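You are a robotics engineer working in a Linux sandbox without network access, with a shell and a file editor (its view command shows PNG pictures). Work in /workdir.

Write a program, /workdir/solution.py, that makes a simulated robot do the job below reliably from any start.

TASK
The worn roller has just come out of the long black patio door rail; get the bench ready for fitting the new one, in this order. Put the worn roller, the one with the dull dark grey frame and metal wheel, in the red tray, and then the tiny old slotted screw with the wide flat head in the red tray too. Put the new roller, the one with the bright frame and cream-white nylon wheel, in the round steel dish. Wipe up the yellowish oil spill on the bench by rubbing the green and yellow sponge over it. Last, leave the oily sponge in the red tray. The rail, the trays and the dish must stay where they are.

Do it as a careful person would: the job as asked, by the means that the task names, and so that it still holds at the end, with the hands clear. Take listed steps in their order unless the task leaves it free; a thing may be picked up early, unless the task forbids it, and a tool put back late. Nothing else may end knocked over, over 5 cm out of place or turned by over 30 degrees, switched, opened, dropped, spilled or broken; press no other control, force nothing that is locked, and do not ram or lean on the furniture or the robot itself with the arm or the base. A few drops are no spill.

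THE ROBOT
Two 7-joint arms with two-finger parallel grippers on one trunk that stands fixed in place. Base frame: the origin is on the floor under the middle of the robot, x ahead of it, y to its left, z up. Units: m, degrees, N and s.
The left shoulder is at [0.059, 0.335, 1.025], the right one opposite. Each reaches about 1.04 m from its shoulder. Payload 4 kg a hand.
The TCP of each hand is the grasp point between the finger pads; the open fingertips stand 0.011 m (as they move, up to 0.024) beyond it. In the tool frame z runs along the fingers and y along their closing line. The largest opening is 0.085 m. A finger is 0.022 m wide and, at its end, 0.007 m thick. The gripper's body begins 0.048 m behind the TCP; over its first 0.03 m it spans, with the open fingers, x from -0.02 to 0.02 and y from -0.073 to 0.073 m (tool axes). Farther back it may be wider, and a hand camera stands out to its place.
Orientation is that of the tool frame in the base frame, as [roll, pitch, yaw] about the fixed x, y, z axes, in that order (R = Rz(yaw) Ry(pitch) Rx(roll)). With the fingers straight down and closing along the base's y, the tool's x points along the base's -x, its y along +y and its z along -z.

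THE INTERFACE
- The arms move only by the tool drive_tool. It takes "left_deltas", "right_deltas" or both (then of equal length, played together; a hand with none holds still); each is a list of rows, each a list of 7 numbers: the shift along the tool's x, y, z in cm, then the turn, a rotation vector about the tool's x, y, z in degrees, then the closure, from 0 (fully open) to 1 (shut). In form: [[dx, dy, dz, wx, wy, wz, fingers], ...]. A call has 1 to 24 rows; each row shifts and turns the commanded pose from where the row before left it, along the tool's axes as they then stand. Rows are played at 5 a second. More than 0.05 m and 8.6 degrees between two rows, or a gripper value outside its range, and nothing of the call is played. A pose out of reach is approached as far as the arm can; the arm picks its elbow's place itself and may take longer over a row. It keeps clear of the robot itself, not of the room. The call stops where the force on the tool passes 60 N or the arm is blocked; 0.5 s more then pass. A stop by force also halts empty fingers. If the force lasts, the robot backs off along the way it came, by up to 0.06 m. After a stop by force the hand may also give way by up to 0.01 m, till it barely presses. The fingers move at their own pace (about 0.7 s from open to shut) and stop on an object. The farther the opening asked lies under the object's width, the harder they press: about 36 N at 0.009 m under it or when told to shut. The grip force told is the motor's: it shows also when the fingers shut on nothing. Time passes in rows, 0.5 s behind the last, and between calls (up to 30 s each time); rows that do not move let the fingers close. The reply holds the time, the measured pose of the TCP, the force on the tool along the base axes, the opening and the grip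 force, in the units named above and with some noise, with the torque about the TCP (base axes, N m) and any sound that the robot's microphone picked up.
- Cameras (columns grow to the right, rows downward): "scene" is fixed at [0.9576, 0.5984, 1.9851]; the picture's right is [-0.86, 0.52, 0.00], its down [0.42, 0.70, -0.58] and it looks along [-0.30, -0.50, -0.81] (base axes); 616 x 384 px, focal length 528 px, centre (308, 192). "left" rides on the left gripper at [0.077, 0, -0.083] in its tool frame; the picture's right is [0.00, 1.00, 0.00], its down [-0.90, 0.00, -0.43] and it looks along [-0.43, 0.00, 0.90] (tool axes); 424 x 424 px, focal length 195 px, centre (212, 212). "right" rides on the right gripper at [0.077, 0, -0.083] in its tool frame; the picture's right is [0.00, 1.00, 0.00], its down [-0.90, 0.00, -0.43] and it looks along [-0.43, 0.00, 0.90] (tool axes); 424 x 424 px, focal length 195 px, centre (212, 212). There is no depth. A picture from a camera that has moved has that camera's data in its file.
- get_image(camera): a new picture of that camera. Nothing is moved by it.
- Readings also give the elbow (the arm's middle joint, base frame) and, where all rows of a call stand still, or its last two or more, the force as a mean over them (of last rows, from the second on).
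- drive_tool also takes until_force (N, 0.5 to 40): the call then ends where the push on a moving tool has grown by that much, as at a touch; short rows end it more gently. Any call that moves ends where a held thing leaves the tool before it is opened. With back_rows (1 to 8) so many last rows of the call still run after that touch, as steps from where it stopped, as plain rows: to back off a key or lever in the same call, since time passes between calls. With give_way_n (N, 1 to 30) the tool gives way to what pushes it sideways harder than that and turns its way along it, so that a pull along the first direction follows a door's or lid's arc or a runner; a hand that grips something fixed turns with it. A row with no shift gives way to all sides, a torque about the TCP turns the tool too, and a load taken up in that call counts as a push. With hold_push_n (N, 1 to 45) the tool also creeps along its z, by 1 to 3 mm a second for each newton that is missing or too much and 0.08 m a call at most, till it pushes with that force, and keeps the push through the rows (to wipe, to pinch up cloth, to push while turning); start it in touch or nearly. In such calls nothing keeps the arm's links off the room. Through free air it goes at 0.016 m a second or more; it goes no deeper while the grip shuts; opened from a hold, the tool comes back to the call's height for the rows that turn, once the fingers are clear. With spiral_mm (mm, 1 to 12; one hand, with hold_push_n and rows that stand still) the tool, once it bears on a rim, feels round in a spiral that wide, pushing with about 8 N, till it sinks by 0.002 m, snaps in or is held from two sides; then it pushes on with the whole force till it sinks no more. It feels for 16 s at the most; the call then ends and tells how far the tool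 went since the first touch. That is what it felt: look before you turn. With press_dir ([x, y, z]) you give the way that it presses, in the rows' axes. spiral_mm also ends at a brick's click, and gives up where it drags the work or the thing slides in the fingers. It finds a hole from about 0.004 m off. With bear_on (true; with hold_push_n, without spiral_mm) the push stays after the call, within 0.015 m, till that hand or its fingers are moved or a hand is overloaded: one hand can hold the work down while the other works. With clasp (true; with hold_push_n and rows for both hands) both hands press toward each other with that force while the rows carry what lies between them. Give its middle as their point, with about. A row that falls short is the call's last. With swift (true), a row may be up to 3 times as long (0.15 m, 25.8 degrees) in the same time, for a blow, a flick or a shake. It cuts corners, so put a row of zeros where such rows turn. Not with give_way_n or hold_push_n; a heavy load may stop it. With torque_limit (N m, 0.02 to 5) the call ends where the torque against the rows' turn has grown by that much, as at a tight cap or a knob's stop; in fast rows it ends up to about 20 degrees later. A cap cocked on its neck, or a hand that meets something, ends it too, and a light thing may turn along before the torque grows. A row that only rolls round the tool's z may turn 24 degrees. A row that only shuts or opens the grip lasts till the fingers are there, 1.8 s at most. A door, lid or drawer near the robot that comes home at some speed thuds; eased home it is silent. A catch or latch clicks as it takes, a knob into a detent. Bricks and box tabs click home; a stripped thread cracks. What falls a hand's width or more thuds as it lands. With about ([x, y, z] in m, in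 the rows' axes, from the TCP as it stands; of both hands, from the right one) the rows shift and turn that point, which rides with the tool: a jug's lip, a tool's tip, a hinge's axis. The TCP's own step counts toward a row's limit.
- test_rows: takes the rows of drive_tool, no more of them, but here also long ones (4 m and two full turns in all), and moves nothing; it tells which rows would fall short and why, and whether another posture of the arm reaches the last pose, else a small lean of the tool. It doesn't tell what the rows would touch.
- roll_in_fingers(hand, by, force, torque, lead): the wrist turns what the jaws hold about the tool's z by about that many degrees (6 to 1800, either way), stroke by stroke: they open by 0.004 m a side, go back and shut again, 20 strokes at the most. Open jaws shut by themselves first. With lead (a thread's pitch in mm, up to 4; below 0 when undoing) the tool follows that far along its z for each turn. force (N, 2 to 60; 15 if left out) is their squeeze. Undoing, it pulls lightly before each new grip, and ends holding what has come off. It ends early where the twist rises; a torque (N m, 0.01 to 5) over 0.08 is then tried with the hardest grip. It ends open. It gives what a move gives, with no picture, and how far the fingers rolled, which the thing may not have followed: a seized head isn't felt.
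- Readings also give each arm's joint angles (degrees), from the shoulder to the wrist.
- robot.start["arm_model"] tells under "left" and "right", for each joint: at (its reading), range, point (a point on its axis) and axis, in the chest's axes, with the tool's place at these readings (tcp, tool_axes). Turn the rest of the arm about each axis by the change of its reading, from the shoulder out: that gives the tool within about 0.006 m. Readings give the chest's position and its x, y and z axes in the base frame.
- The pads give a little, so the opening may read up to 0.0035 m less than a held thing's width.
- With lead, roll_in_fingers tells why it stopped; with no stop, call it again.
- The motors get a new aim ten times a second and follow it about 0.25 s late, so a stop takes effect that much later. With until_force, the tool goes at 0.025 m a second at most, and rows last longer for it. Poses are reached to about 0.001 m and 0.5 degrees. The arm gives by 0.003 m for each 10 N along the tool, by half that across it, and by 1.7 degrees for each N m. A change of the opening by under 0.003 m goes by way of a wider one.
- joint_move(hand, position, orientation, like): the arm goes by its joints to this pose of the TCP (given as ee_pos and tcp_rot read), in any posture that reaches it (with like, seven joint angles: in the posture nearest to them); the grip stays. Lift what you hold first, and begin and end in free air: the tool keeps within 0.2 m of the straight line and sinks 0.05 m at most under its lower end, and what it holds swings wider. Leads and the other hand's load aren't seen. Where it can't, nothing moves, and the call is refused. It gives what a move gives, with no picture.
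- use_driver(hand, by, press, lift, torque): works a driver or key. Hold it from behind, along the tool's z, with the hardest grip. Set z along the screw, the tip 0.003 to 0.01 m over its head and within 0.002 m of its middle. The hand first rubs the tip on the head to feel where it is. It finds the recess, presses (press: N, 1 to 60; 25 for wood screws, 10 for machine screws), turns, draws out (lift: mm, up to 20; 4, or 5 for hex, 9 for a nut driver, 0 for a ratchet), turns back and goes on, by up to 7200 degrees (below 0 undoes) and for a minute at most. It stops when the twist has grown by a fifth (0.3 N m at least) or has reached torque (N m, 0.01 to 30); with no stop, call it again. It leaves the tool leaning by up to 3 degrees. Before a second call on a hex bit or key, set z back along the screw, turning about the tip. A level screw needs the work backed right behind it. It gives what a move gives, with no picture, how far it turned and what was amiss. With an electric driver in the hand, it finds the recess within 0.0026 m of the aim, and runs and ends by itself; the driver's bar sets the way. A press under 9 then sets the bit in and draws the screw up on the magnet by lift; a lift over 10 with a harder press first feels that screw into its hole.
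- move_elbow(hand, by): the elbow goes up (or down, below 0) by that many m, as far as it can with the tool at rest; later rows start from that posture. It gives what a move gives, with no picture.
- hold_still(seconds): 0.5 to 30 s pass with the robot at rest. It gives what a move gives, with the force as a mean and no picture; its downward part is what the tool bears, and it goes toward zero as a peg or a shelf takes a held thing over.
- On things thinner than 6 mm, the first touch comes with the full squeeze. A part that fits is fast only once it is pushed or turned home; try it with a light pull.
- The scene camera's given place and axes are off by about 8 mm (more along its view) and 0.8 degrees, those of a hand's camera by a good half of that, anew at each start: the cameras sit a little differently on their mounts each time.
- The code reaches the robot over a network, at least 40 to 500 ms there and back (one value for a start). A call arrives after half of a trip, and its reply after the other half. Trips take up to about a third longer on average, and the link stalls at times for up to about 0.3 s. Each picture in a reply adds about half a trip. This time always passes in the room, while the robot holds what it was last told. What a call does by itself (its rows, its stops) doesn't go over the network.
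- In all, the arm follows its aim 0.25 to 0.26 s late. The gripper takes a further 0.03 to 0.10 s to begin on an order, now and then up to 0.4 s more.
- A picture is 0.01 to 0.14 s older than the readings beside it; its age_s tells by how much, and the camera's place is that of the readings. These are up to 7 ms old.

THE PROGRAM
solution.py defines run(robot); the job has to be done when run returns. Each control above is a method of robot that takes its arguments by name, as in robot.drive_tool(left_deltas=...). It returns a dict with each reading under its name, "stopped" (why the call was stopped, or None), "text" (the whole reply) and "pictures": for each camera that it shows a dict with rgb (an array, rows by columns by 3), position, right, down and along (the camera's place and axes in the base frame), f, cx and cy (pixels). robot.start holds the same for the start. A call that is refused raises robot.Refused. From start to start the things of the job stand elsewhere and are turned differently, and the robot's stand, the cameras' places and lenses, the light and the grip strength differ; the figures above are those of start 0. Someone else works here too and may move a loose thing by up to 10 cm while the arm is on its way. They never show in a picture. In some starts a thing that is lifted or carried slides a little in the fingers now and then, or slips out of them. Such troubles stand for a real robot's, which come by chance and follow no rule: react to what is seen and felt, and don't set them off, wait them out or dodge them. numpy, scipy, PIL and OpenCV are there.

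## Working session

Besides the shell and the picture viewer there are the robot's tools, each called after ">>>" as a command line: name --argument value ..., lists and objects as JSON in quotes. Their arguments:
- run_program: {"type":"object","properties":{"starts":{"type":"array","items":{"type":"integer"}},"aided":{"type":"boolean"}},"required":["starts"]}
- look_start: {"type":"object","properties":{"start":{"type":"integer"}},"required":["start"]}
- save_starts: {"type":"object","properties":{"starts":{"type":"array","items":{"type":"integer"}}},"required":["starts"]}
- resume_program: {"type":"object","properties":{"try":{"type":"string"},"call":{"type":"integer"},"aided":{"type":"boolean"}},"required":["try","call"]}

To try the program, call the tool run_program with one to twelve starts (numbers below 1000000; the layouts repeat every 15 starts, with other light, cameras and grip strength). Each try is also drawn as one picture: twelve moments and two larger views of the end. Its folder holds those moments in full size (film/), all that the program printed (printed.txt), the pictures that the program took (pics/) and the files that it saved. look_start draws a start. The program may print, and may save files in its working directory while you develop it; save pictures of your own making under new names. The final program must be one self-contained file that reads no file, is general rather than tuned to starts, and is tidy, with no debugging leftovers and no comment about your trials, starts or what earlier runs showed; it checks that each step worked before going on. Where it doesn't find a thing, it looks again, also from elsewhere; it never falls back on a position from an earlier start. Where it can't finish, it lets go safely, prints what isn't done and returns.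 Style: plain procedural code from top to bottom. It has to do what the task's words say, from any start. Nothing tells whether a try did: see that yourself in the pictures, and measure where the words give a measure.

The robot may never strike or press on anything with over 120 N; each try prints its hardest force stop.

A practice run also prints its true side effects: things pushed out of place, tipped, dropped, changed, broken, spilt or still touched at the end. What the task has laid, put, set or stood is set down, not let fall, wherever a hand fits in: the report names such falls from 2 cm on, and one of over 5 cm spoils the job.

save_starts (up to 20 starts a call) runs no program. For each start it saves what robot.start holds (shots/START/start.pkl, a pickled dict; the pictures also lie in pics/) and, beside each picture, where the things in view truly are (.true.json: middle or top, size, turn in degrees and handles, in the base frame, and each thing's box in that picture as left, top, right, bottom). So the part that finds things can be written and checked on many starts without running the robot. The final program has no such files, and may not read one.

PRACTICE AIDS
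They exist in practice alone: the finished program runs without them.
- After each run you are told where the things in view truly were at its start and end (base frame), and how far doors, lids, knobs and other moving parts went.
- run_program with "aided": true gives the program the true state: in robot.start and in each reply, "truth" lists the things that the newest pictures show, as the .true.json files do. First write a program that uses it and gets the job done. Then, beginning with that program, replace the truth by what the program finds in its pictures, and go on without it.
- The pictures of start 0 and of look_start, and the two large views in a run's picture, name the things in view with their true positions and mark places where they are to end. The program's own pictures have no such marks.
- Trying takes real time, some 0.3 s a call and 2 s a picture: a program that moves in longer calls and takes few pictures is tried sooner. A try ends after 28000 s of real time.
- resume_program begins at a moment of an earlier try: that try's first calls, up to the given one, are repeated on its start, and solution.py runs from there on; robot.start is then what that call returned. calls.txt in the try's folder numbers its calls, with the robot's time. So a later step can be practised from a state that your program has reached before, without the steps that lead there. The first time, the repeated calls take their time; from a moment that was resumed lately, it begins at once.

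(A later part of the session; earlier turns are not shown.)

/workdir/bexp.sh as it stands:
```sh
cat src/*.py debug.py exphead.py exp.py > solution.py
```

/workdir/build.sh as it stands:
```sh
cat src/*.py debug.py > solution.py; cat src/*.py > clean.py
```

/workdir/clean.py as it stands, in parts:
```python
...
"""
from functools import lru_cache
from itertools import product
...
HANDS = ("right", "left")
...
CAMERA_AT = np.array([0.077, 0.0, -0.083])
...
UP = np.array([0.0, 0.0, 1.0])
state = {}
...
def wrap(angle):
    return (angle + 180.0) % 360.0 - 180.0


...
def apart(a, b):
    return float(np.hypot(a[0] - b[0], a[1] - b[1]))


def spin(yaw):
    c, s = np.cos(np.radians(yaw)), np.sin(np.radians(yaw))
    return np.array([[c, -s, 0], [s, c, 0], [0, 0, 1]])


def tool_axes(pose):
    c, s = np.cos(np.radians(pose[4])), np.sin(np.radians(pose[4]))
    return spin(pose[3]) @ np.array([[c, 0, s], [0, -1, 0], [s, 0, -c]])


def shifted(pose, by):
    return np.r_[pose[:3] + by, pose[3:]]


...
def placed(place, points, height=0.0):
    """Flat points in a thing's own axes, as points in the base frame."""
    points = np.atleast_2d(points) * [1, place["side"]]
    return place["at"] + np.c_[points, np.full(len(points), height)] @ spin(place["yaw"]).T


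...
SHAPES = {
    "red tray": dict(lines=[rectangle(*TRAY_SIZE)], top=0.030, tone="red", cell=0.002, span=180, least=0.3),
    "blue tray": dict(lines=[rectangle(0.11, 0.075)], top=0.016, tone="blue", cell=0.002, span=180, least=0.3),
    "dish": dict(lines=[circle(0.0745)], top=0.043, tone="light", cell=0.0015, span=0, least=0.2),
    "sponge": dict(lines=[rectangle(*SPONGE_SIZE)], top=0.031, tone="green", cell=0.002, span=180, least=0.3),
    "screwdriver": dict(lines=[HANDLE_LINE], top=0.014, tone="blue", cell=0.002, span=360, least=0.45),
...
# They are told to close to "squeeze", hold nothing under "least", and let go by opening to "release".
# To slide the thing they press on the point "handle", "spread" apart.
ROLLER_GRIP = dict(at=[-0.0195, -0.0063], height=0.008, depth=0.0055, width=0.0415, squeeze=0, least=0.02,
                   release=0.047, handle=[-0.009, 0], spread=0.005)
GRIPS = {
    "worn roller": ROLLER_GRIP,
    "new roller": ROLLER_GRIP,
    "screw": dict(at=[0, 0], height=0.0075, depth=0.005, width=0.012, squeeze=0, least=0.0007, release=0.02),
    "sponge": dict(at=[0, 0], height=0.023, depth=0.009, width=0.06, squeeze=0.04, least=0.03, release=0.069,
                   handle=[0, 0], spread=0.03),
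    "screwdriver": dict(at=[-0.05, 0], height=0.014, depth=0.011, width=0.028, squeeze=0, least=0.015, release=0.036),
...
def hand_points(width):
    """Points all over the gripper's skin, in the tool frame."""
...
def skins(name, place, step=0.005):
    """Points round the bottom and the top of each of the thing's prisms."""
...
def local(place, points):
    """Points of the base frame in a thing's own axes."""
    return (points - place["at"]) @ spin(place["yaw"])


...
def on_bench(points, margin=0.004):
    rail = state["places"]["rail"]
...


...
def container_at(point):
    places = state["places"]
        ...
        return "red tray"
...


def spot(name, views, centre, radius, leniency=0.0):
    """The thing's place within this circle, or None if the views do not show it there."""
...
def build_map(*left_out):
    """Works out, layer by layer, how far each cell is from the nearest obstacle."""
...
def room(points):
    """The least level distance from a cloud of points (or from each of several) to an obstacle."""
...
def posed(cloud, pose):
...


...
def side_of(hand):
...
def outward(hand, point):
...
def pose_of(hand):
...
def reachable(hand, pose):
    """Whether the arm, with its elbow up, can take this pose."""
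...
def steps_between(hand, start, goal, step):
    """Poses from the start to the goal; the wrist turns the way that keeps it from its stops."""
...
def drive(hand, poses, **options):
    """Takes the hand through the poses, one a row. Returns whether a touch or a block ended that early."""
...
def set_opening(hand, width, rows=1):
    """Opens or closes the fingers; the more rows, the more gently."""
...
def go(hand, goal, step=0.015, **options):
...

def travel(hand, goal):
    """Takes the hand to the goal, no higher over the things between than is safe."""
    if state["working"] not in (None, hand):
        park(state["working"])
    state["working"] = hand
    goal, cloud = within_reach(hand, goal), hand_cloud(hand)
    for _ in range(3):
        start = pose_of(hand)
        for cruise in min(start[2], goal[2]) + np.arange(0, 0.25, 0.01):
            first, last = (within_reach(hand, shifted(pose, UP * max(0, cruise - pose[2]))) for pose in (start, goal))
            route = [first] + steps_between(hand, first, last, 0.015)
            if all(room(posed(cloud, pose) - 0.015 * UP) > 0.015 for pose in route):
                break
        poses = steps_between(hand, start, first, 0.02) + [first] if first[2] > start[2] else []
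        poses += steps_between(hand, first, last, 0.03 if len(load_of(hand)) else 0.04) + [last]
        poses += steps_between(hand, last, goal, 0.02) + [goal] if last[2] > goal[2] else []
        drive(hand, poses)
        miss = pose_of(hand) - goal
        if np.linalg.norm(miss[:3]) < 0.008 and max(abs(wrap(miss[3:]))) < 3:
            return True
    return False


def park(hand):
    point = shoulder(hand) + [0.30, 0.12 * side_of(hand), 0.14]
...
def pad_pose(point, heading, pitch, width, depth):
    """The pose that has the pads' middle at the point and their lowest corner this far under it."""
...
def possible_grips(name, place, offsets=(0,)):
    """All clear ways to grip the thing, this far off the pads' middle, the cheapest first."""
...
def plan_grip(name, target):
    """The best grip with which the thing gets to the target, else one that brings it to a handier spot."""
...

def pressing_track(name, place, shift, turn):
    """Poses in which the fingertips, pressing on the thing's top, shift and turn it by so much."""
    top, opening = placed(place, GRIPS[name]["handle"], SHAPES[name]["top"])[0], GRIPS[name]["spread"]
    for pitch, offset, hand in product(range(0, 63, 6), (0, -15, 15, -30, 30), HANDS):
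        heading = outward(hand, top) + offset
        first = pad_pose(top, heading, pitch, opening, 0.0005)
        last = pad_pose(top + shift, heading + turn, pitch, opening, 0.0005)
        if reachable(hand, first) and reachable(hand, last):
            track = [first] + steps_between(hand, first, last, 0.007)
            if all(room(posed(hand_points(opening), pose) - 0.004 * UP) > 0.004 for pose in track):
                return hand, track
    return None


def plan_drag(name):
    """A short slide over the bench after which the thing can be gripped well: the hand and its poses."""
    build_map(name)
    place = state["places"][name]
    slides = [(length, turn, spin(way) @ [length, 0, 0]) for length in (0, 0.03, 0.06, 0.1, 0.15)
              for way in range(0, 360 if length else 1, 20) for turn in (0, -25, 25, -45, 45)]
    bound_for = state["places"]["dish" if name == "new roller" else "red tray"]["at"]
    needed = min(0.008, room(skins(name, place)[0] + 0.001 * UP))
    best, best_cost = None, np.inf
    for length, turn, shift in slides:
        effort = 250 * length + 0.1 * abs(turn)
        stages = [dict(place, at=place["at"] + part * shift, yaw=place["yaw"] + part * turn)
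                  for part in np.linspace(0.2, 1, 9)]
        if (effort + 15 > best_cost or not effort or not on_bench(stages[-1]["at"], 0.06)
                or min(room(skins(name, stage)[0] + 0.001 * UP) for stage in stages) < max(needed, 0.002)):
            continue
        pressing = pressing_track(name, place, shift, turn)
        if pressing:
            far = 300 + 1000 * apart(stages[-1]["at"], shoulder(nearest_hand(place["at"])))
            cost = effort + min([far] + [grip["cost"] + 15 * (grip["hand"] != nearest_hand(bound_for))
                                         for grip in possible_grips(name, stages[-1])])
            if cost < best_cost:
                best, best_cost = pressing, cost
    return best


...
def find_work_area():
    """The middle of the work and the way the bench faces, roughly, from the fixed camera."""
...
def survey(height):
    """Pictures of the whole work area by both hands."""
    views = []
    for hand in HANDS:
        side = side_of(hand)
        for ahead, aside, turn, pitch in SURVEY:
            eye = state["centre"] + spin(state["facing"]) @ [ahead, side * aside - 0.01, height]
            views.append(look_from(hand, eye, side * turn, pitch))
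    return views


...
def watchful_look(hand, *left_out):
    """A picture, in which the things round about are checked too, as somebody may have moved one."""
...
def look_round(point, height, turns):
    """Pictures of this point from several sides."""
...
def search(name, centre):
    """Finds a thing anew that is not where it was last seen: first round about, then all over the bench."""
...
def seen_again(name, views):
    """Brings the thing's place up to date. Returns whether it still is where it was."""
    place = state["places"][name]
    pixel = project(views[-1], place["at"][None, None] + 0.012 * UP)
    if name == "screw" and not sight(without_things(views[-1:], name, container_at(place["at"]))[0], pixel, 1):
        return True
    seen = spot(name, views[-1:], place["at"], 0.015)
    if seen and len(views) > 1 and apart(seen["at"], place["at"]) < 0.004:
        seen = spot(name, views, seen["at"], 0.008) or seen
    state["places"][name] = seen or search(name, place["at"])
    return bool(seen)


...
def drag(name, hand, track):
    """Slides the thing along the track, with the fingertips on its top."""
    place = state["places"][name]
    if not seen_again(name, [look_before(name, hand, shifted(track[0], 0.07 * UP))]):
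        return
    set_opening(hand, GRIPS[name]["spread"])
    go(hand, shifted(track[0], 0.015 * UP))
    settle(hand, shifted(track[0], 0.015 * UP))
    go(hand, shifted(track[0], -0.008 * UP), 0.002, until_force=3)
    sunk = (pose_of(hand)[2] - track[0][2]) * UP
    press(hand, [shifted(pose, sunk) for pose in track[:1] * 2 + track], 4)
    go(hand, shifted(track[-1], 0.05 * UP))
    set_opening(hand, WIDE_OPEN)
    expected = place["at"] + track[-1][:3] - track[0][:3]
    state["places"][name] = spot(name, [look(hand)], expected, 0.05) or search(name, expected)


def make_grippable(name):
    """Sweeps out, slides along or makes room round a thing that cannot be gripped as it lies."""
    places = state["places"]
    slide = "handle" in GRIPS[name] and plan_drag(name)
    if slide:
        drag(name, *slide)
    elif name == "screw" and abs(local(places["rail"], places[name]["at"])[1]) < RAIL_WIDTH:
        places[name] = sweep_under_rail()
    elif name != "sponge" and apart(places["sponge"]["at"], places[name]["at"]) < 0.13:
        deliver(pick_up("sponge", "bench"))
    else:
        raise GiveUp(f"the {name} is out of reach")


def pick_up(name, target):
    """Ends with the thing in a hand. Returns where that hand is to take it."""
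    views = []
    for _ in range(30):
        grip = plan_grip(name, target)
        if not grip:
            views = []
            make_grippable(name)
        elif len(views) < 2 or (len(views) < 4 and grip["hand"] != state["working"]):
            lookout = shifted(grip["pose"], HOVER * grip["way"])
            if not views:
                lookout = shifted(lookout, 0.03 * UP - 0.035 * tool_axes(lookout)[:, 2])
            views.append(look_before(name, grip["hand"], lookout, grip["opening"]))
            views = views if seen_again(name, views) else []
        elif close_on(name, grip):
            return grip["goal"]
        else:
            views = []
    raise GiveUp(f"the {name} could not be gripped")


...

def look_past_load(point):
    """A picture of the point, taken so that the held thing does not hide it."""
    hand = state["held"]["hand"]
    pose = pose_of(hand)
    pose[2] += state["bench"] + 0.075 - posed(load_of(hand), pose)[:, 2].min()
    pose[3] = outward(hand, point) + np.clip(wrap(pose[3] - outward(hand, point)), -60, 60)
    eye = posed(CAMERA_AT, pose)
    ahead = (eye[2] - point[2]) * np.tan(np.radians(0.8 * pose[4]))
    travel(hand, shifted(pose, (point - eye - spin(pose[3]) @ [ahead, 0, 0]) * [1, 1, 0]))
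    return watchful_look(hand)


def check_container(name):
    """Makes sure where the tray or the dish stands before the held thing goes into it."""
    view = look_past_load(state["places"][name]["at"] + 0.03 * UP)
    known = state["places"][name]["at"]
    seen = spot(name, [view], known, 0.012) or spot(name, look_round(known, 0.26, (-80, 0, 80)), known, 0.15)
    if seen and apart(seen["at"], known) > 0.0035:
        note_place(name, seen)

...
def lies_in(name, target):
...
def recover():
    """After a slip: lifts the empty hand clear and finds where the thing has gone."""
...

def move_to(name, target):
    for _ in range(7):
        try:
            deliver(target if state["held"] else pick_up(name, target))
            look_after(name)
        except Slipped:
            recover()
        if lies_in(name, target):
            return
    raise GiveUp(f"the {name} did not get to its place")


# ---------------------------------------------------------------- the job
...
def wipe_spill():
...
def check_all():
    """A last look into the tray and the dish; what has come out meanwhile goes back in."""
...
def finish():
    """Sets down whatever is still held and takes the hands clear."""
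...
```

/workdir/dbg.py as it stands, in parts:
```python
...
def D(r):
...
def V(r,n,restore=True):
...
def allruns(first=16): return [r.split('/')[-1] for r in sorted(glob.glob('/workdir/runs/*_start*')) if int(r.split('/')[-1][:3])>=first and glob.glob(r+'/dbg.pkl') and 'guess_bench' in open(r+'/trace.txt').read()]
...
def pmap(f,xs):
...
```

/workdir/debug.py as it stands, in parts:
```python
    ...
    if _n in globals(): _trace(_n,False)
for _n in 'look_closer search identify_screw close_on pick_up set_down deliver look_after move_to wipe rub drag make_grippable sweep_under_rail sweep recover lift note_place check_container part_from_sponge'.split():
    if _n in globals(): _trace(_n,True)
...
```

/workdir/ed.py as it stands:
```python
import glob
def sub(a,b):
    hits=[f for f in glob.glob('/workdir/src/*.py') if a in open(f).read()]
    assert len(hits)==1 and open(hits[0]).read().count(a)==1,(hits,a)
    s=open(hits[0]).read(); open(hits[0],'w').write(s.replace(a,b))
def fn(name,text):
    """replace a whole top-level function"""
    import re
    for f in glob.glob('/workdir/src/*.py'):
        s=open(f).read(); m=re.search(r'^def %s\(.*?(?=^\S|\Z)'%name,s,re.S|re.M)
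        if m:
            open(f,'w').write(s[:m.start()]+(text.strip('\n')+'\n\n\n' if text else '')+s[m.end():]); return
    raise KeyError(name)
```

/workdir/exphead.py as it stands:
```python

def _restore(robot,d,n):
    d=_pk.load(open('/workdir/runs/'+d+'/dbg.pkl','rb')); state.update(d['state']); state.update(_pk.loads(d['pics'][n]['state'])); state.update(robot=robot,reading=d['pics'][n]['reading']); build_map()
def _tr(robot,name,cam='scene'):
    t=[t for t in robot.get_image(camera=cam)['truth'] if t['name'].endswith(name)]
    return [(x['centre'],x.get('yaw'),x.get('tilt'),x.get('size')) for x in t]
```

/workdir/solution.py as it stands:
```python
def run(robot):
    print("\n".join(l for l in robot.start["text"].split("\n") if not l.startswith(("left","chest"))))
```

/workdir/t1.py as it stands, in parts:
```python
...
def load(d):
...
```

```bash
cd /workdir; cat > j.py <<'E'
from dbg import *
def f(r):
    d=D(r); out=[]
    for h in HANDS:
        J=np.array([p['reading'][h+'_joint angles'] for p in d['pics']])
        out.append((r,h,J[0],abs(J).max(0)))
    return out
res=sum(pmap(f,allruns(25)),[])
print(len(res))
for k in (0,2,4,6):
    print('joint',k+1)
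    for r in sorted(res,key=lambda r:-r[3][k])[:4]: print('  ',r[0],r[1],r[2].round(),r[3].round())
print('park j1',np.percentile([abs(r[2][0]) for r in res],[50,75,90,97,100]))
E
python3 j.py; du -sh shots; df -h /workdir | tail -1
```

```text
224
joint 1
   028_start139 right [-50.   2. -28.  83.   1.  95.  -0.] [176.  78. 145. 126.  85. 105. 108.]
   030_start146 right [-42.   2. -20.  83.   1.  95.   1.] [175.  73. 132. 124.  97. 106.  96.]
   039_start328504 right [-75.   5. -58.  82.   5.  95.  -4.] [175.  82. 143. 126.  87. 106. 108.]
   039_start665486 right [-64.   4. -44.  82.   2.  95.  -1.] [175.  72. 133. 124.  82. 110.  99.]
joint 3
   043_start346 left [19.  0. 43. 84. -0. 95.  2.] [151.  67. 175. 134.  52.  97. 100.]
   036_start180886 left [-5.  1. 19. 84. -0. 95.  1.] [145.  68. 174. 134.  50.  95.  95.]
   027_start121 left [-3.  1. 20. 84. -0. 95.  2.] [139.  69. 174. 134.  47.  95.  94.]
   042_start301 left [-8.  1. 16. 84. -0. 95.  2.] [151.  68. 172. 132.  56.  97.  93.]
joint 5
   030_start149 right [-36.   2. -14.  83.   0.  95.   0.] [112.  79. 108. 139. 160. 102. 150.]
   037_start224 right [-0.  1. 24. 84. -0. 95.  2.] [110.  77. 109. 140. 160. 102. 149.]
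   037_start209 right [-1.  1. 23. 84. -0. 96.  2.] [111.  77. 109. 139. 159. 102. 148.]
   042_start542399 right [-16.   1.   7.  84.  -0.  95.   2.] [112.  77. 110. 139. 159. 101. 148.]
joint 7
   047_start179836 left [-126.  -36.  -51.   83.  -32.  118. -175.] [126.  36.  51.  83.  32. 118. 175.]
   027_start127 left [-15.   2.   8.  84.  -0.  95.   2.] [ 44.  66.  52. 113.  31. 116. 151.]
   030_start147 right [-0.  1. 24. 84. -0. 95.  2.] [ 51.  64.  63. 109.  34. 110. 150.]
   030_start149 right [-36.   2. -14.  83.   0.  95.   0.] [112.  79. 108. 139. 160. 102. 150.]
park j1 [ 15.85   32.125  50.29   60.9   125.8  ]
102M	shots
/dev/vda        252G  7.7G   74G  10% /
```

>>> save_starts --starts '[1006,1021,1036,1051,1066,1081,1096,1111,1126,1141,1015,1030,1045,1060,1019,1034,1049,1011,1026,1016]'

```text
shots/1006: start.pkl, pics/000_scene.true.json, pics/000_right.true.json, pics/000_left.true.json
shots/1021: start.pkl, pics/000_scene.true.json, pics/000_right.true.json, pics/000_left.true.json
shots/1036: start.pkl, pics/000_scene.true.json, pics/000_right.true.json, pics/000_left.true.json
shots/1051: start.pkl, pics/000_scene.true.json, pics/000_right.true.json, pics/000_left.true.json
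shots/1066: start.pkl, pics/000_scene.true.json, pics/000_right.true.json, pics/000_left.true.json
shots/1081: start.pkl, pics/000_scene.true.json, pics/000_right.true.json, pics/000_left.true.json
shots/1096: start.pkl, pics/000_scene.true.json, pics/000_right.true.json, pics/000_left.true.json
shots/1111: start.pkl, pics/000_scene.true.json, pics/000_right.true.json, pics/000_left.true.json
shots/1126: start.pkl, pics/000_scene.true.json, pics/000_right.true.json, pics/000_left.true.json
shots/1141: start.pkl, pics/000_scene.true.json, pics/000_right.true.json, pics/000_left.true.json
shots/1015: start.pkl, pics/000_scene.true.json, pics/000_right.true.json, pics/000_left.true.json
shots/1030: start.pkl, pics/000_scene.true.json, pics/000_right.true.json, pics/000_left.true.json
shots/1045: start.pkl, pics/000_scene.true.json, pics/000_right.true.json, pics/000_left.true.json
shots/1060: start.pkl, pics/000_scene.true.json, pics/000_right.true.json, pics/000_left.true.json
shots/1019: start.pkl, pics/000_scene.true.json, pics/000_right.true.json, pics/000_left.true.json
shots/1034: start.pkl, pics/000_scene.true.json, pics/000_right.true.json, pics/000_left.true.json
shots/1049: start.pkl, pics/000_scene.true.json, pics/000_right.true.json, pics/000_left.true.json
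shots/1011: start.pkl, pics/000_scene.true.json, pics/000_right.true.json, pics/000_left.true.json
shots/1026: start.pkl, pics/000_scene.true.json, pics/000_right.true.json, pics/000_left.true.json
shots/1016: start.pkl, pics/000_scene.true.json, pics/000_right.true.json, pics/000_left.true.json
```

```bash
cd /workdir; python3 - <<'E'
import pickle,glob,numpy as np
from clean import *
rows=[]
for f in glob.glob('shots/*/start.pkl'):
    s=pickle.load(open(f,'rb')); state['reading']=s
    for h in HANDS:
        p=pose_of(h); tw=wrap(p[3]-outward(h,p)); j=-side_of(h)*s[h+'_joint angles'][6]
        rows.append((int(f.split('/')[1]),h,round(tw),j,round(float(wrap(tw-j))),s[h+'_joint angles'],p[:3].tolist()))
for r in sorted(rows,key=lambda r:-abs(r[2]))[:9]: print(r)
print()
for r in sorted(rows,key=lambda r:-abs(r[4]))[:4]: print(r)
print()
for r in sorted(rows,key=lambda r:r[5][1])[:5]: print(r)
E
```

```text
(179836, 'left', -180, 170.5, 10, [-49.4, -7.5, -38.8, 80.3, -4.8, 105.5, -170.5], [0.3165, 0.3336, 1.2151])
(36, 'left', -174, -147.0, -27, [132.0, -28.4, 95.1, 80.3, 28.5, 96.0, 147.0], [0.459, 0.2914, 1.1248])
(1126, 'left', 169, 148.2, 21, [-121.2, -13.0, -87.8, 83.2, -13.1, 97.1, -148.2], [0.3712, 0.3968, 1.1614])
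(26, 'right', 167, 135.3, 32, [123.4, -26.6, 72.3, 79.6, 26.6, 107.1, 135.3], [0.3781, -0.2624, 1.19])
(1036, 'left', 167, 166.2, 1, [3.6, 0.0, 17.5, 79.8, 0.0, 100.2, -166.2], [0.3643, 0.403, 1.1918])
(1141, 'left', 165, 163.8, 1, [0.1, -0.5, 16.3, 75.8, 0.1, 104.7, -163.8], [0.3514, 0.4143, 1.216])
(1026, 'left', -164, -163.4, 0, [2.9, 5.1, -13.9, 78.9, 1.2, 96.2, 163.4], [0.3934, 0.2377, 1.1687])
(4, 'right', 164, 145.4, 18, [-41.6, 17.4, -79.2, 78.0, 17.3, 98.2, 145.4], [0.3948, -0.2357, 1.1655])
(1030, 'right', 163, 139.5, 24, [-42.8, 21.8, -85.8, 82.3, 21.9, 95.6, 139.5], [0.3968, -0.2326, 1.1417])

(26, 'right', 167, 135.3, 32, [123.4, -26.6, 72.3, 79.6, 26.6, 107.1, 135.3], [0.3781, -0.2624, 1.19])
(36, 'left', -174, -147.0, -27, [132.0, -28.4, 95.1, 80.3, 28.5, 96.0, 147.0], [0.459, 0.2914, 1.1248])
(1011, 'left', -162, -136.9, -25, [-39.3, 23.5, -85.5, 81.1, 23.5, 96.3, 136.9], [0.4024, 0.2229, 1.1412])
(1030, 'right', 163, 139.5, 24, [-42.8, 21.8, -85.8, 82.3, 21.9, 95.6, 139.5], [0.3968, -0.2326, 1.1417])

(36, 'left', -174, -147.0, -27, [132.0, -28.4, 95.1, 80.3, 28.5, 96.0, 147.0], [0.459, 0.2914, 1.1248])
(26, 'right', 167, 135.3, 32, [123.4, -26.6, 72.3, 79.6, 26.6, 107.1, 135.3], [0.3781, -0.2624, 1.19])
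(1126, 'left', 169, 148.2, 21, [-121.2, -13.0, -87.8, 83.2, -13.1, 97.1, -148.2], [0.3712, 0.3968, 1.1614])
(41, 'right', 155, 147.7, 7, [75.2, -8.5, 41.8, 82.1, 5.8, 104.2, 147.7], [0.3056, -0.2194, 1.2095])
(179836, 'left', -180, 170.5, 10, [-49.4, -7.5, -38.8, 80.3, -4.8, 105.5, -170.5], [0.3165, 0.3336, 1.2151])
```

```bash
cd /workdir; nproc; free -g | head -2; cat > mc.py <<'E'
from dbg import *
import sys
def one(job):
    r,name,seed=job
    d=D(r); rng=np.random.default_rng(seed)
    n=next(i for i,p in enumerate(d['pics']) if (pickle.loads(p['state']).get('held') or {}).get('name')==name)
    V(r,n-1); state['clutter']=d['state']['clutter'].copy(); P=state['places']
    tgt=P['dish' if name=='new roller' else 'red tray']
    build_map(name,'dish')
    while True:
        at=tgt['at']+spin(rng.uniform(0,360))@[rng.uniform(0.07,0.125),0,0]
        pl=dict(at=at,yaw=rng.uniform(-180,180),side=1,score=.4); sk=skins(name,pl)[0]
        if container_at(at)=='bench' and room(sk+0.001*UP)>0.001 and np.linalg.norm((sk-P['dish']['at'])[:,:2],axis=1).min()>0.056: break
    P[name]=pl; t=time.time(); build_map(name)
    if possible_grips(name,pl): return name,'grip',0
    dr=plan_drag(name)
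    return name,'drag' if dr else 'none',round(time.time()-t,1),r,seed,local(P['rail'],at)[:2].round(3).tolist(),round(P['rail']['edge'],3),round(apart(at,tgt['at']),3)
runs={}
for r in allruns(37):
    if 'done.' in open('runs/'+r+'/printed.txt').read()[-8:]: runs[int(r.split('start')[1])%15]=r
res=pmap(one,[(r,name,100*k+s) for k,r in sorted(runs.items()) for name in('new roller','worn roller') for s in range(6)])
from collections import Counter
print(len(runs),Counter(x[:2] for x in res),'max t',max(x[2] for x in res))
if len(sys.argv)>1:
    for x in res:
        if x[1]=='none': print(x)
E
time python3 mc.py
```

```text
2
               total        used        free      shared  buff/cache   available
Mem:               3           0           3           0           0           3
15 Counter({('worn roller', 'drag'): 48, ('worn roller', 'grip'): 41, ('new roller', 'drag'): 38, ('new roller', 'grip'): 27, ('new roller', 'none'): 25, ('worn roller', 'none'): 1}) max t 5.1
real	1m20.686s
user	2m27.802s
sys	0m10.133s
```

```bash
cd /workdir; python3 - <<'E'
from ed import *
sub('''# To slide the thing they press on the point "handle", "spread" apart.''','''# To slide the thing they press on one of its "handles", "spread" apart.''')
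sub('''                   release=0.047, handle=[-0.009, 0], spread=0.005)''','''                   release=0.047, spread=0.005,
                   handles=[[-0.009, 0], [-0.012, -0.011], [-0.009, 0.011], [-0.023, -0.003], [0.012, 0.004]])''')
sub('handle=[0, 0], spread=0.03','spread=0.03, handles=[[0, 0]]')
sub('"handle" in GRIPS[name]','"handles" in GRIPS[name]')
fn('pressing_track','''
def presses_freely(name, pose):
    return room(posed(hand_points(GRIPS[name]["spread"]), pose) - 0.004 * UP) > 0.004


def possible_presses(name, place):
    """All clear ways to put the fingertips on the thing's top, as (hand, point, pose), the best first."""
    presses = []
    for handle, turns in product(GRIPS[name]["handles"], ((0, -15, 15, -30, 30), (-60, 60, -90, 90, -120, 120))):
        top = placed(place, handle, SHAPES[name]["top"])[0]
        for pitch, turn, hand in product(range(0, 63, 6), turns, HANDS):
            pose = pad_pose(top, outward(hand, top) + turn, pitch, GRIPS[name]["spread"], 0.0005)
            if reachable(hand, pose) and presses_freely(name, pose):
                presses.append((hand, top, pose))
    return presses


def pressing_track(name, presses, shift, turn):
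    """The hand and its poses for the first of these presses that can shift and turn the thing by so much."""
    for hand, top, first in presses[:40]:
        last = pad_pose(top + shift, first[3] + turn, first[4], GRIPS[name]["spread"], 0.0005)
        if reachable(hand, last):
            track = [first] + steps_between(hand, first, last, 0.007)
            if all(presses_freely(name, pose) for pose in track):
                return hand, track
    return None
''')
sub('''    place = state["places"][name]
    slides = [''','''    place = state["places"][name]
    presses = possible_presses(name, place)
    slides = [''')
sub('pressing_track(name, place, shift, turn)','pressing_track(name, presses, shift, turn)')

sub('''    state["places"][name] = seen or search(name, place["at"])
    return bool(seen)''','''    state["places"][name] = seen or search(name, place["at"])
    return bool(seen) or apart(state["places"][name]["at"], place["at"]) < 0.003''')
sub('''        return
    set_opening(hand, GRIPS[name]["spread"])
''','''        return
    travel(hand, shifted(track[0], 0.07 * UP))
    set_opening(hand, GRIPS[name]["spread"])
''')

sub('''def travel(hand, goal):''','''def unwind(hand):
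    """Turns the hand on the spot, half way back to the middle of its last joint's range."""
    twist = -side_of(hand) * state["reading"][hand + "_joint angles"][6]
    drive(hand, [pose_of(hand) - [0, 0, 0, twist / 2, 0]])


def untangle(hand):
    """Frees an arm that has run into its joints' stops: in free air, it goes by its joints into an easy posture."""
    go(hand, shifted(pose_of(hand), UP * max(0, state["bench"] + 0.22 - pose_of(hand)[2])))
    pose = pose_of(hand)
    pose[3] = outward(hand, pose)
    if pose[2] > state["bench"] + 0.15:
        with suppress(state["robot"].Refused):
            state["reading"] = state["robot"].joint_move(
                hand=hand, position=pose[:3].tolist(), like=[-side_of(hand) * float(pose[3]), 30, 0, 70, 0, 80, 0],
                orientation=Rotation.from_matrix(tool_axes(pose)).as_euler("xyz", degrees=True).tolist())


def travel(hand, goal):''')
sub('from functools import lru_cache','from contextlib import suppress\nfrom functools import lru_cache')
sub('''    for _ in range(3):
        start = pose_of(hand)
''','''    for attempt in range(4):
        start = pose_of(hand)
''')
sub('''        miss = pose_of(hand) - goal
        if np.linalg.norm(miss[:3]) < 0.008 and max(abs(wrap(miss[3:]))) < 3:
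            return True
''','''        miss = pose_of(hand) - goal
        short, askew = np.linalg.norm(miss[:3]), max(abs(wrap(miss[3:])))
        if short < 0.008 and askew < 3:
            return True
        if attempt == 1 and (short > 0.02 or askew > 10):
            untangle(hand)
''')
sub('''    for hand in HANDS:
        park(hand)
    find_work_area()''','''    for hand in HANDS:
        unwind(hand)
        park(hand)
    find_work_area()''')
fn('look_past_load','''
def look_past_load(point):
    """A picture of the point, taken so that the held thing neither hides it nor hangs over the bench's edge."""
    held = state["held"]
    hand = held["hand"]
    level = pose_of(hand)
    level[2] += state["bench"] + 0.075 - posed(held["cloud"], level)[:, 2].min()
    level[3] = outward(hand, point) + np.clip(wrap(level[3] - outward(hand, point)), -60, 60)
    poses = []
    for turn in sorted(range(-90, 91, 15), key=abs):
        pose = level + [0, 0, 0, turn, 0]
        eye = posed(CAMERA_AT, pose)
        ahead = (eye[2] - point[2]) * np.tan(np.radians(0.8 * pose[4]))
        pose = shifted(pose, (point - eye - spin(pose[3]) @ [ahead, 0, 0]) * [1, 1, 0])
        if not poses or reachable(hand, pose):
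            poses.append(pose)
    travel(hand, next((pose for pose in poses if on_bench(posed(held["foot"], pose), 0.06)), poses[0]))
    return watchful_look(hand)
''')
sub('''        except Slipped:
            recover()
        if lies_in(name, target):
            return
''','''        except Slipped:
            recover()
            if plan_grip(name, target):
                continue
        if lies_in(name, target):
            return
''')
sub('''def move_to(name, target):
''','''def move_to(name, target):
    """Gets the thing to its place; if it falls on the way, it is picked up again and set down properly."""
''')
E
sh build.sh; time python3 mc.py v
```

```text
15 Counter({('new roller', 'drag'): 56, ('worn roller', 'drag'): 49, ('worn roller', 'grip'): 41, ('new roller', 'grip'): 27, ('new roller', 'none'): 7}) max t 2.4
('new roller', 'none', 0.9, '042_start551101', 100, [-0.382, 0.034], np.float64(0.08), 0.103)
('new roller', 'none', 0.8, '039_start350977', 704, [-0.239, 0.043], np.float64(0.08), 0.118)
('new roller', 'none', 0.8, '039_start350977', 705, [-0.304, 0.03], np.float64(0.08), 0.074)
('new roller', 'none', 0.8, '042_start308', 800, [-0.405, -0.015], np.float64(0.08), 0.074)
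('new roller', 'none', 0.8, '037_start207', 1204, [-0.407, -0.002], np.float64(0.08), 0.079)
('new roller', 'none', 0.7, '042_start542399', 1403, [-0.235, -0.011], np.float64(0.08), 0.075)
('new roller', 'none', 0.7, '042_start542399', 1405, [-0.24, 0.048], np.float64(0.08), 0.083)
real	1m17.340s
user	2m20.045s
sys	0m10.743s
```

```bash
cd /workdir; python3 - <<'E'
from ed import *
sub('''            if plan_grip(name, target):
                continue
''','''            grip = plan_grip(name, target)
            if grip and grip["goal"] == target:
                continue
''')
from dbg import *
d=D('047_start440400')
for i,p in enumerate(d['pics']):
    h=pickle.loads(p['state']).get('held')
    if h: print(i,h['name'],p['pose'])
E
cat > exp.py <<'E'
def _run(robot):
    d=_pk.load(open('/workdir/runs/047_start440400/dbg.pkl','rb'))
    n=next(i for i,p in enumerate(d['pics']) if (_pk.loads(p['state']).get('held') or {}).get('name')=='new roller'); del d
    _restore(robot,'047_start440400',n); state['reading']=robot.start
    state['places']['worn roller'].update(at=np.array([.714,.198,.864]),yaw=0.)
    recover()
    move_to("new roller","dish")
    p=spot('worn roller',look_round(state['places']['red tray']['at'],.22,(-30,30)),state['places']['red tray']['at'],.06); state['places']['worn roller']=p
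    wipe_spill(); move_to("sponge","red tray"); check_all(); print('done'); finish()
E
sh bexp.sh
```

```text
13 worn roller [  0.7034   0.2967   0.9594 -69.5146   4.2   ]
19 screw [  0.6491   0.2675   0.9653 -30.2323  19.8001]
23 new roller [ 0.4794 -0.2267  0.9634 62.9526 28.3   ]
27 sponge [  0.5417   0.0749   0.9752 -29.8644  40.1   ]
28 sponge [  0.618    0.2814   0.9713 -29.9288  40.1002]
```

>>> resume_program --try "046_start440400" --call 99

```text
start 440400: the program ran to its end; ended at 432 s after 90 calls; force stops 0; side effects: none; picture: runs/051_start440400/film.png
truly, at the start (base frame, m): worn door roller middle [0.518, 0.133, 0.918], turned -70.0 degrees; red scrap tray middle [0.73, 0.22, 0.875], turned -90.0 degrees; old slotted screw middle [0.737, -0.081, 0.868], turned -77.0 degrees; new nylon roller middle [0.809, -0.09, 0.867], turned 63.0 degrees; parts dish middle [0.526, -0.133, 0.882], turned 87.0 degrees; sponge middle [0.77, 0.07, 0.876]; worn wheel at the rail's vice end middle [0.502, 0.149, 0.918], turned to 0.0 degrees (shut 0.0, open 360.0); driver chuck middle [0.503, -0.379, 0.885], turned to -0.0 degrees (shut 0.0, open 360.0); torque collar middle [0.501, -0.406, 0.885], turned to 80.0 degrees (shut 0.0, open 240.0); direction switch middle [0.469, -0.456, 0.885], slid to 0.014 (shut 0.0, open 0.014); deck board offcut middle [0.538, 0.284, 0.872], turned -90.0 degrees; driver trigger middle [0.539, -0.444, 0.885], slid to -0.0 (shut 0.0, open 0.008); cordless driver middle [0.549, -0.47, 0.885], turned 86.0 degrees; orange front battery latch middle [0.643, -0.448, 0.885], turned to -0.0 degrees (shut 0.0, open 7.0); orange-latched battery middle [0.633, -0.476, 0.885], turned 86.0 degrees
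truly, at the end (base frame, m): worn door roller middle [0.714, 0.198, 0.871], turned 1.0 degrees; red scrap tray middle [0.731, 0.22, 0.875], turned -90.0 degrees; old slotted screw middle [0.764, 0.203, 0.872], turned -43.0 degrees; new nylon roller middle [0.523, -0.138, 0.871], turned -166.0 degrees; parts dish middle [0.526, -0.133, 0.882], turned 87.0 degrees; sponge middle [0.733, 0.246, 0.88]; direction switch middle [0.469, -0.456, 0.885], slid to 0.014 (shut 0.0, open 0.014); torque collar middle [0.501, -0.406, 0.885], turned to 80.0 degrees (shut 0.0, open 240.0); patio door rail middle [0.529, 0.52, 0.898], turned -90.0 degrees; driver chuck middle [0.503, -0.379, 0.885], turned to -0.0 degrees (shut 0.0, open 360.0); cordless driver middle [0.549, -0.47, 0.885], turned 86.0 degrees; driver trigger middle [0.539, -0.444, 0.885], slid to -0.0 (shut 0.0, open 0.008); deck board offcut middle [0.538, 0.284, 0.872], turned -90.0 degrees
truly, parts that move: worn wheel at the rail's vice end turns from 0 (shut) to 360 (open) degrees: 0 at the start, 0 to 1.5 on the way, 1.5 at the end; driver chuck turns from 0 (shut) to 360 (open) degrees: -0 at the start, -0 to -0 on the way, -0 at the end; torque collar turns from 0 (shut) to 240 (open) degrees: 80 at the start, 80 to 80 on the way, 80 at the end; direction switch slides from 0 (shut) to 14 (open) mm: 14 at the start, 14 to 14 on the way, 14 at the end; driver trigger slides from 0 (shut) to 8 (open) mm: -0 at the start, -0 to -0 on the way, -0 at the end; orange front battery latch turns from 0 (shut) to 7 (open) degrees: -0 at the start, -0 to -0 on the way, -0 at the end; nylon roller wheel turns from 0 (shut) to 360 (open) degrees: 357.9 at the start, 357.8 to 360.4 on the way, 359.6 at the end; pliers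 handle turns from 0 (shut) to 26 (open) degrees: 11 at the start, 11 to 11 on the way, 11 at the end
The new roller slipped out of the fingers.
done
```

```bash
cd /workdir; grep -e '> drag' -e 'False' -e '> search' -e '> close_on' runs/051_start440400/trace.txt | sed 's/  */ /g' | cut -c1-170; cat > exp.py <<'E'
def unwind(hand): pass
E
sed -i "s/'look_closer search/'untangle look_closer search/" debug.py; sh bexp.sh
```

```text
 > search new roller [ 0.497 -0.1792 0.9258]
 > drag new roller right [[ 0.5253 -0.2304 0.8975 -76.6484 6. ],[ 0.5264 -0.237 0.8975 -76.6484 6. ],[ 0.5276 -0.2435 0.8975 -76.6484 6. ],[ 0.5287 -0.2501 0.8975 -76.648
 > close_on new roller {hand=right pose=[ 0.5465 -0.2836 0.8846 323.1194 0. ] opening=0.0695 way=[-0. -0. 1.] cost=2.074 goal=dish}
 > search new roller [ 0.5232 -0.1387 0.8656]
 > close_on sponge {hand=left pose=[ 0.7709 0.0786 0.8953 269.98 40. ] opening=0.085 way=[0.0002 0.6428 0.766 ] cost=38.48 goal=oil}
 < sponge_has_moved [v16,v17] => False 
```

>>> resume_program --try "046_start179836" --call 3

```text
start 179836: the program ran to its end; ended at 24 s after 7 calls; force stops 0; side effects: sponge was laid on the spill, not wiped over it; picture: runs/052_start179836/film.png
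truly, at the start (base frame, m): worn door roller middle [0.307, 0.495, 0.918], turned -25.0 degrees; red scrap tray middle [0.396, 0.707, 0.875], turned -45.0 degrees; old slotted screw middle [0.319, 0.665, 0.868], turned -155.0 degrees; new nylon roller middle [0.768, 0.679, 0.867], turned -18.0 degrees; parts dish middle [0.532, 0.271, 0.882], turned -179.0 degrees; sponge middle [0.53, 0.63, 0.876]; worn wheel at the rail's vice end middle [0.285, 0.496, 0.918], turned to 0.0 degrees (shut 0.0, open 360.0); driver chuck middle [0.659, 0.124, 0.885], turned to -0.0 degrees (shut 0.0, open 360.0); torque collar middle [0.677, 0.103, 0.885], turned to 80.0 degrees (shut 0.0, open 240.0); direction switch middle [0.69, 0.045, 0.885], slid to 0.014 (shut 0.0, open 0.014); driver trigger middle [0.73, 0.103, 0.885], slid to -0.0 (shut 0.0, open 0.008); cordless driver middle [0.755, 0.092, 0.885], turned 131.0 degrees
truly, at the end (base frame, m): worn door roller middle [0.307, 0.495, 0.918], turned -25.0 degrees; red scrap tray middle [0.396, 0.707, 0.875], turned -45.0 degrees; old slotted screw middle [0.319, 0.665, 0.868], turned -155.0 degrees; new nylon roller middle [0.768, 0.679, 0.867], turned -18.0 degrees; parts dish middle [0.532, 0.271, 0.882], turned -179.0 degrees; sponge middle [0.53, 0.63, 0.876]; worn wheel at the rail's vice end middle [0.285, 0.496, 0.918], turned to 0.0 degrees (shut 0.0, open 360.0); deck board offcut middle [0.215, 0.617, 0.872], turned -45.0 degrees
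truly, parts that move: worn wheel at the rail's vice end turns from 0 (shut) to 360 (open) degrees: 0 at the start, 0 to 0 on the way, 0 at the end; driver chuck turns from 0 (shut) to 360 (open) degrees: -0 at the start, -0 to -0 on the way, -0 at the end; torque collar turns from 0 (shut) to 240 (open) degrees: 80 at the start, 80 to 80 on the way, 80 at the end; direction switch slides from 0 (shut) to 14 (open) mm: 14 at the start, 14 to 14 on the way, 14 at the end; driver trigger slides from 0 (shut) to 8 (open) mm: -0 at the start, -0 to -0 on the way, -0 at the end
Traceback (most recent call last):
  File "solution.py", line 1826, in run
    try: _run(_R(robot))
         ~~~~^^^^^^^^^^^
  File "solution.py", line 1759, in run
    get_to_know_bench()
    ~~~~~~~~~~~~~~~~~^^
  File "solution.py", line 1290, in get_to_know_bench
    views = [make_view(hand, state["robot"].start["pictures"][hand]) for hand in HANDS]
                             ~~~~~~~~~~~~~~~~~~~~~~~~~~~~~~~~^^^^^^
KeyError: 'right'
```

```bash
cd /workdir; grep -v oil_p runs/052_start179836/trace.txt | cut -c1-170; python3 - <<'E'
from dbg import *
r=D('052_start179836')['pics'][0]['reading']; print(r['left_joint angles'],r['left_elbow'])
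E
grep -A8 '> look_after new' runs/051_start440400/trace.txt | sed 's/  */ /g' | cut -c1-200; grep -B3 -A12 '> search new roller \[ 0.5232' runs/051_start440400/trace.txt | grep -e spot -e pic| sed 's/  */ /g' | cut -c1-200
```

```text
  #1 drive right 2  t 10.6 [0.3596, -0.4549, 1.1645] F [0.9, -0.1, -0.3] w 0.0849 g 0.0 
< travel right [  0.3589  -0.455    1.1649 -21.8014   0.    ] => True 
  #2 drive left 21  t 11.4 [0.3284, 0.3707, 1.1975] F [0.3, -0.5, 0.4] w 0.0852 g 0.1 
  #3 drive left 21  t 12.2 [0.3278, 0.3719, 1.1968] F [0.1, 0.3, 0.7] w 0.0852 g 0.0 
  > untangle left
    #4 drive left 1  t 13.0 [0.3278, 0.372, 1.1968] F [-0.3, -0.4, 0.0] w 0.0852 g 0.0 
    #5 joint left 0  t 22.8 [0.3281, 0.3716, 1.197] F [-0.6, 0.0, 0.1] w 0.0852 g 0.0 
  < untangle => None (10.9s)
  #6 drive left 4  t 24.2 [0.3589, 0.4556, 1.1641] F [0.3, 0.3, -0.1] w 0.0852 g 0.2 
< travel left [ 0.3589  0.455   1.1649 21.8014  0.    ] => True (16.1s)
#7 pic v0 scene
[-31.6, 1.9, -8.7, 83.0, 0.0, 95.3, 1.2] [0.069, 0.3393, 1.4456]
 > look_after new roller
 #38 drive right 3 t 330.4 [0.5419, -0.1256, 0.9535] F [0.2, -0.1, 0.4] w 0.0853 g 0.0 
 #39 pic v7 right
 < spot dish [v7] [ 0.5264 -0.1324 0.8596] 0.008 => {at=[ 0.5219 -0.1296 0.8596] side=1 score=0.3456 yaw=0} 
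 < spot sponge [v7] [0.7671 0.0712 0.8596] 0.008 => None 
 < spot sponge [v7] [0.7671 0.0712 0.8596] 0.12 => None 
 < spot screwdriver [v7] [ 0.8005 -0.1943 0.8596] 0.008 => None 
 < spot screwdriver [v7] [ 0.8005 -0.1943 0.8596] 0.12 => None 
 < spot new roller [v7] [ 0.5232 -0.1387 0.8656] 0.035 => None 
 < spot screwdriver [v7] [ 0.8005 -0.1943 0.8596] 0.008 => None 
 < spot screwdriver [v7] [ 0.8005 -0.1943 0.8596] 0.12 => None 
 < spot new roller [v7] [ 0.5232 -0.1387 0.8656] 0.035 => None 
 #41 pic v8 right
 #43 pic v9 right
 < spot new roller [v8,v9] [ 0.5232 -0.1387 0.8656] 0.19 => {at=[ 0.5237 -0.1374 0.8636] side=1 score=0.5 yaw=-165.9} 
```

```bash
cd /workdir; tail -12 runs/029_start140/solution.py > exp.py; cat exp.py; sh bexp.sh; python3 -c "import ast;ast.parse(open('solution.py').read())"
```

```text
_rng=np.random.default_rng(); _dropped=set(); _play=play
def play(hand,rows,**o):
    held=state['held']
    if held and held['hand']==hand and not o and len(rows)>4 and held['name'] not in _dropped and _rng.random()<0.45:
        _dropped.add(held['name']); k=int(_rng.integers(2,len(rows)))
        _play(hand,rows[:k]); _log('DROP',held['name'],_fmt(posed(held['foot'],pose_of(hand))))
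        state['robot'].drive_tool(**{hand+'_deltas':[[0.]*6+[float(max(0,1-(GRIPS[held['name']]['release']+0.006)/WIDE_OPEN))]]*2})
        rows=rows[k:]+[np.zeros(6)]*3
    return _play(hand,rows[:24],**o)
_run2=run
def run(robot):
    _dropped.clear(); _run2(robot)
```

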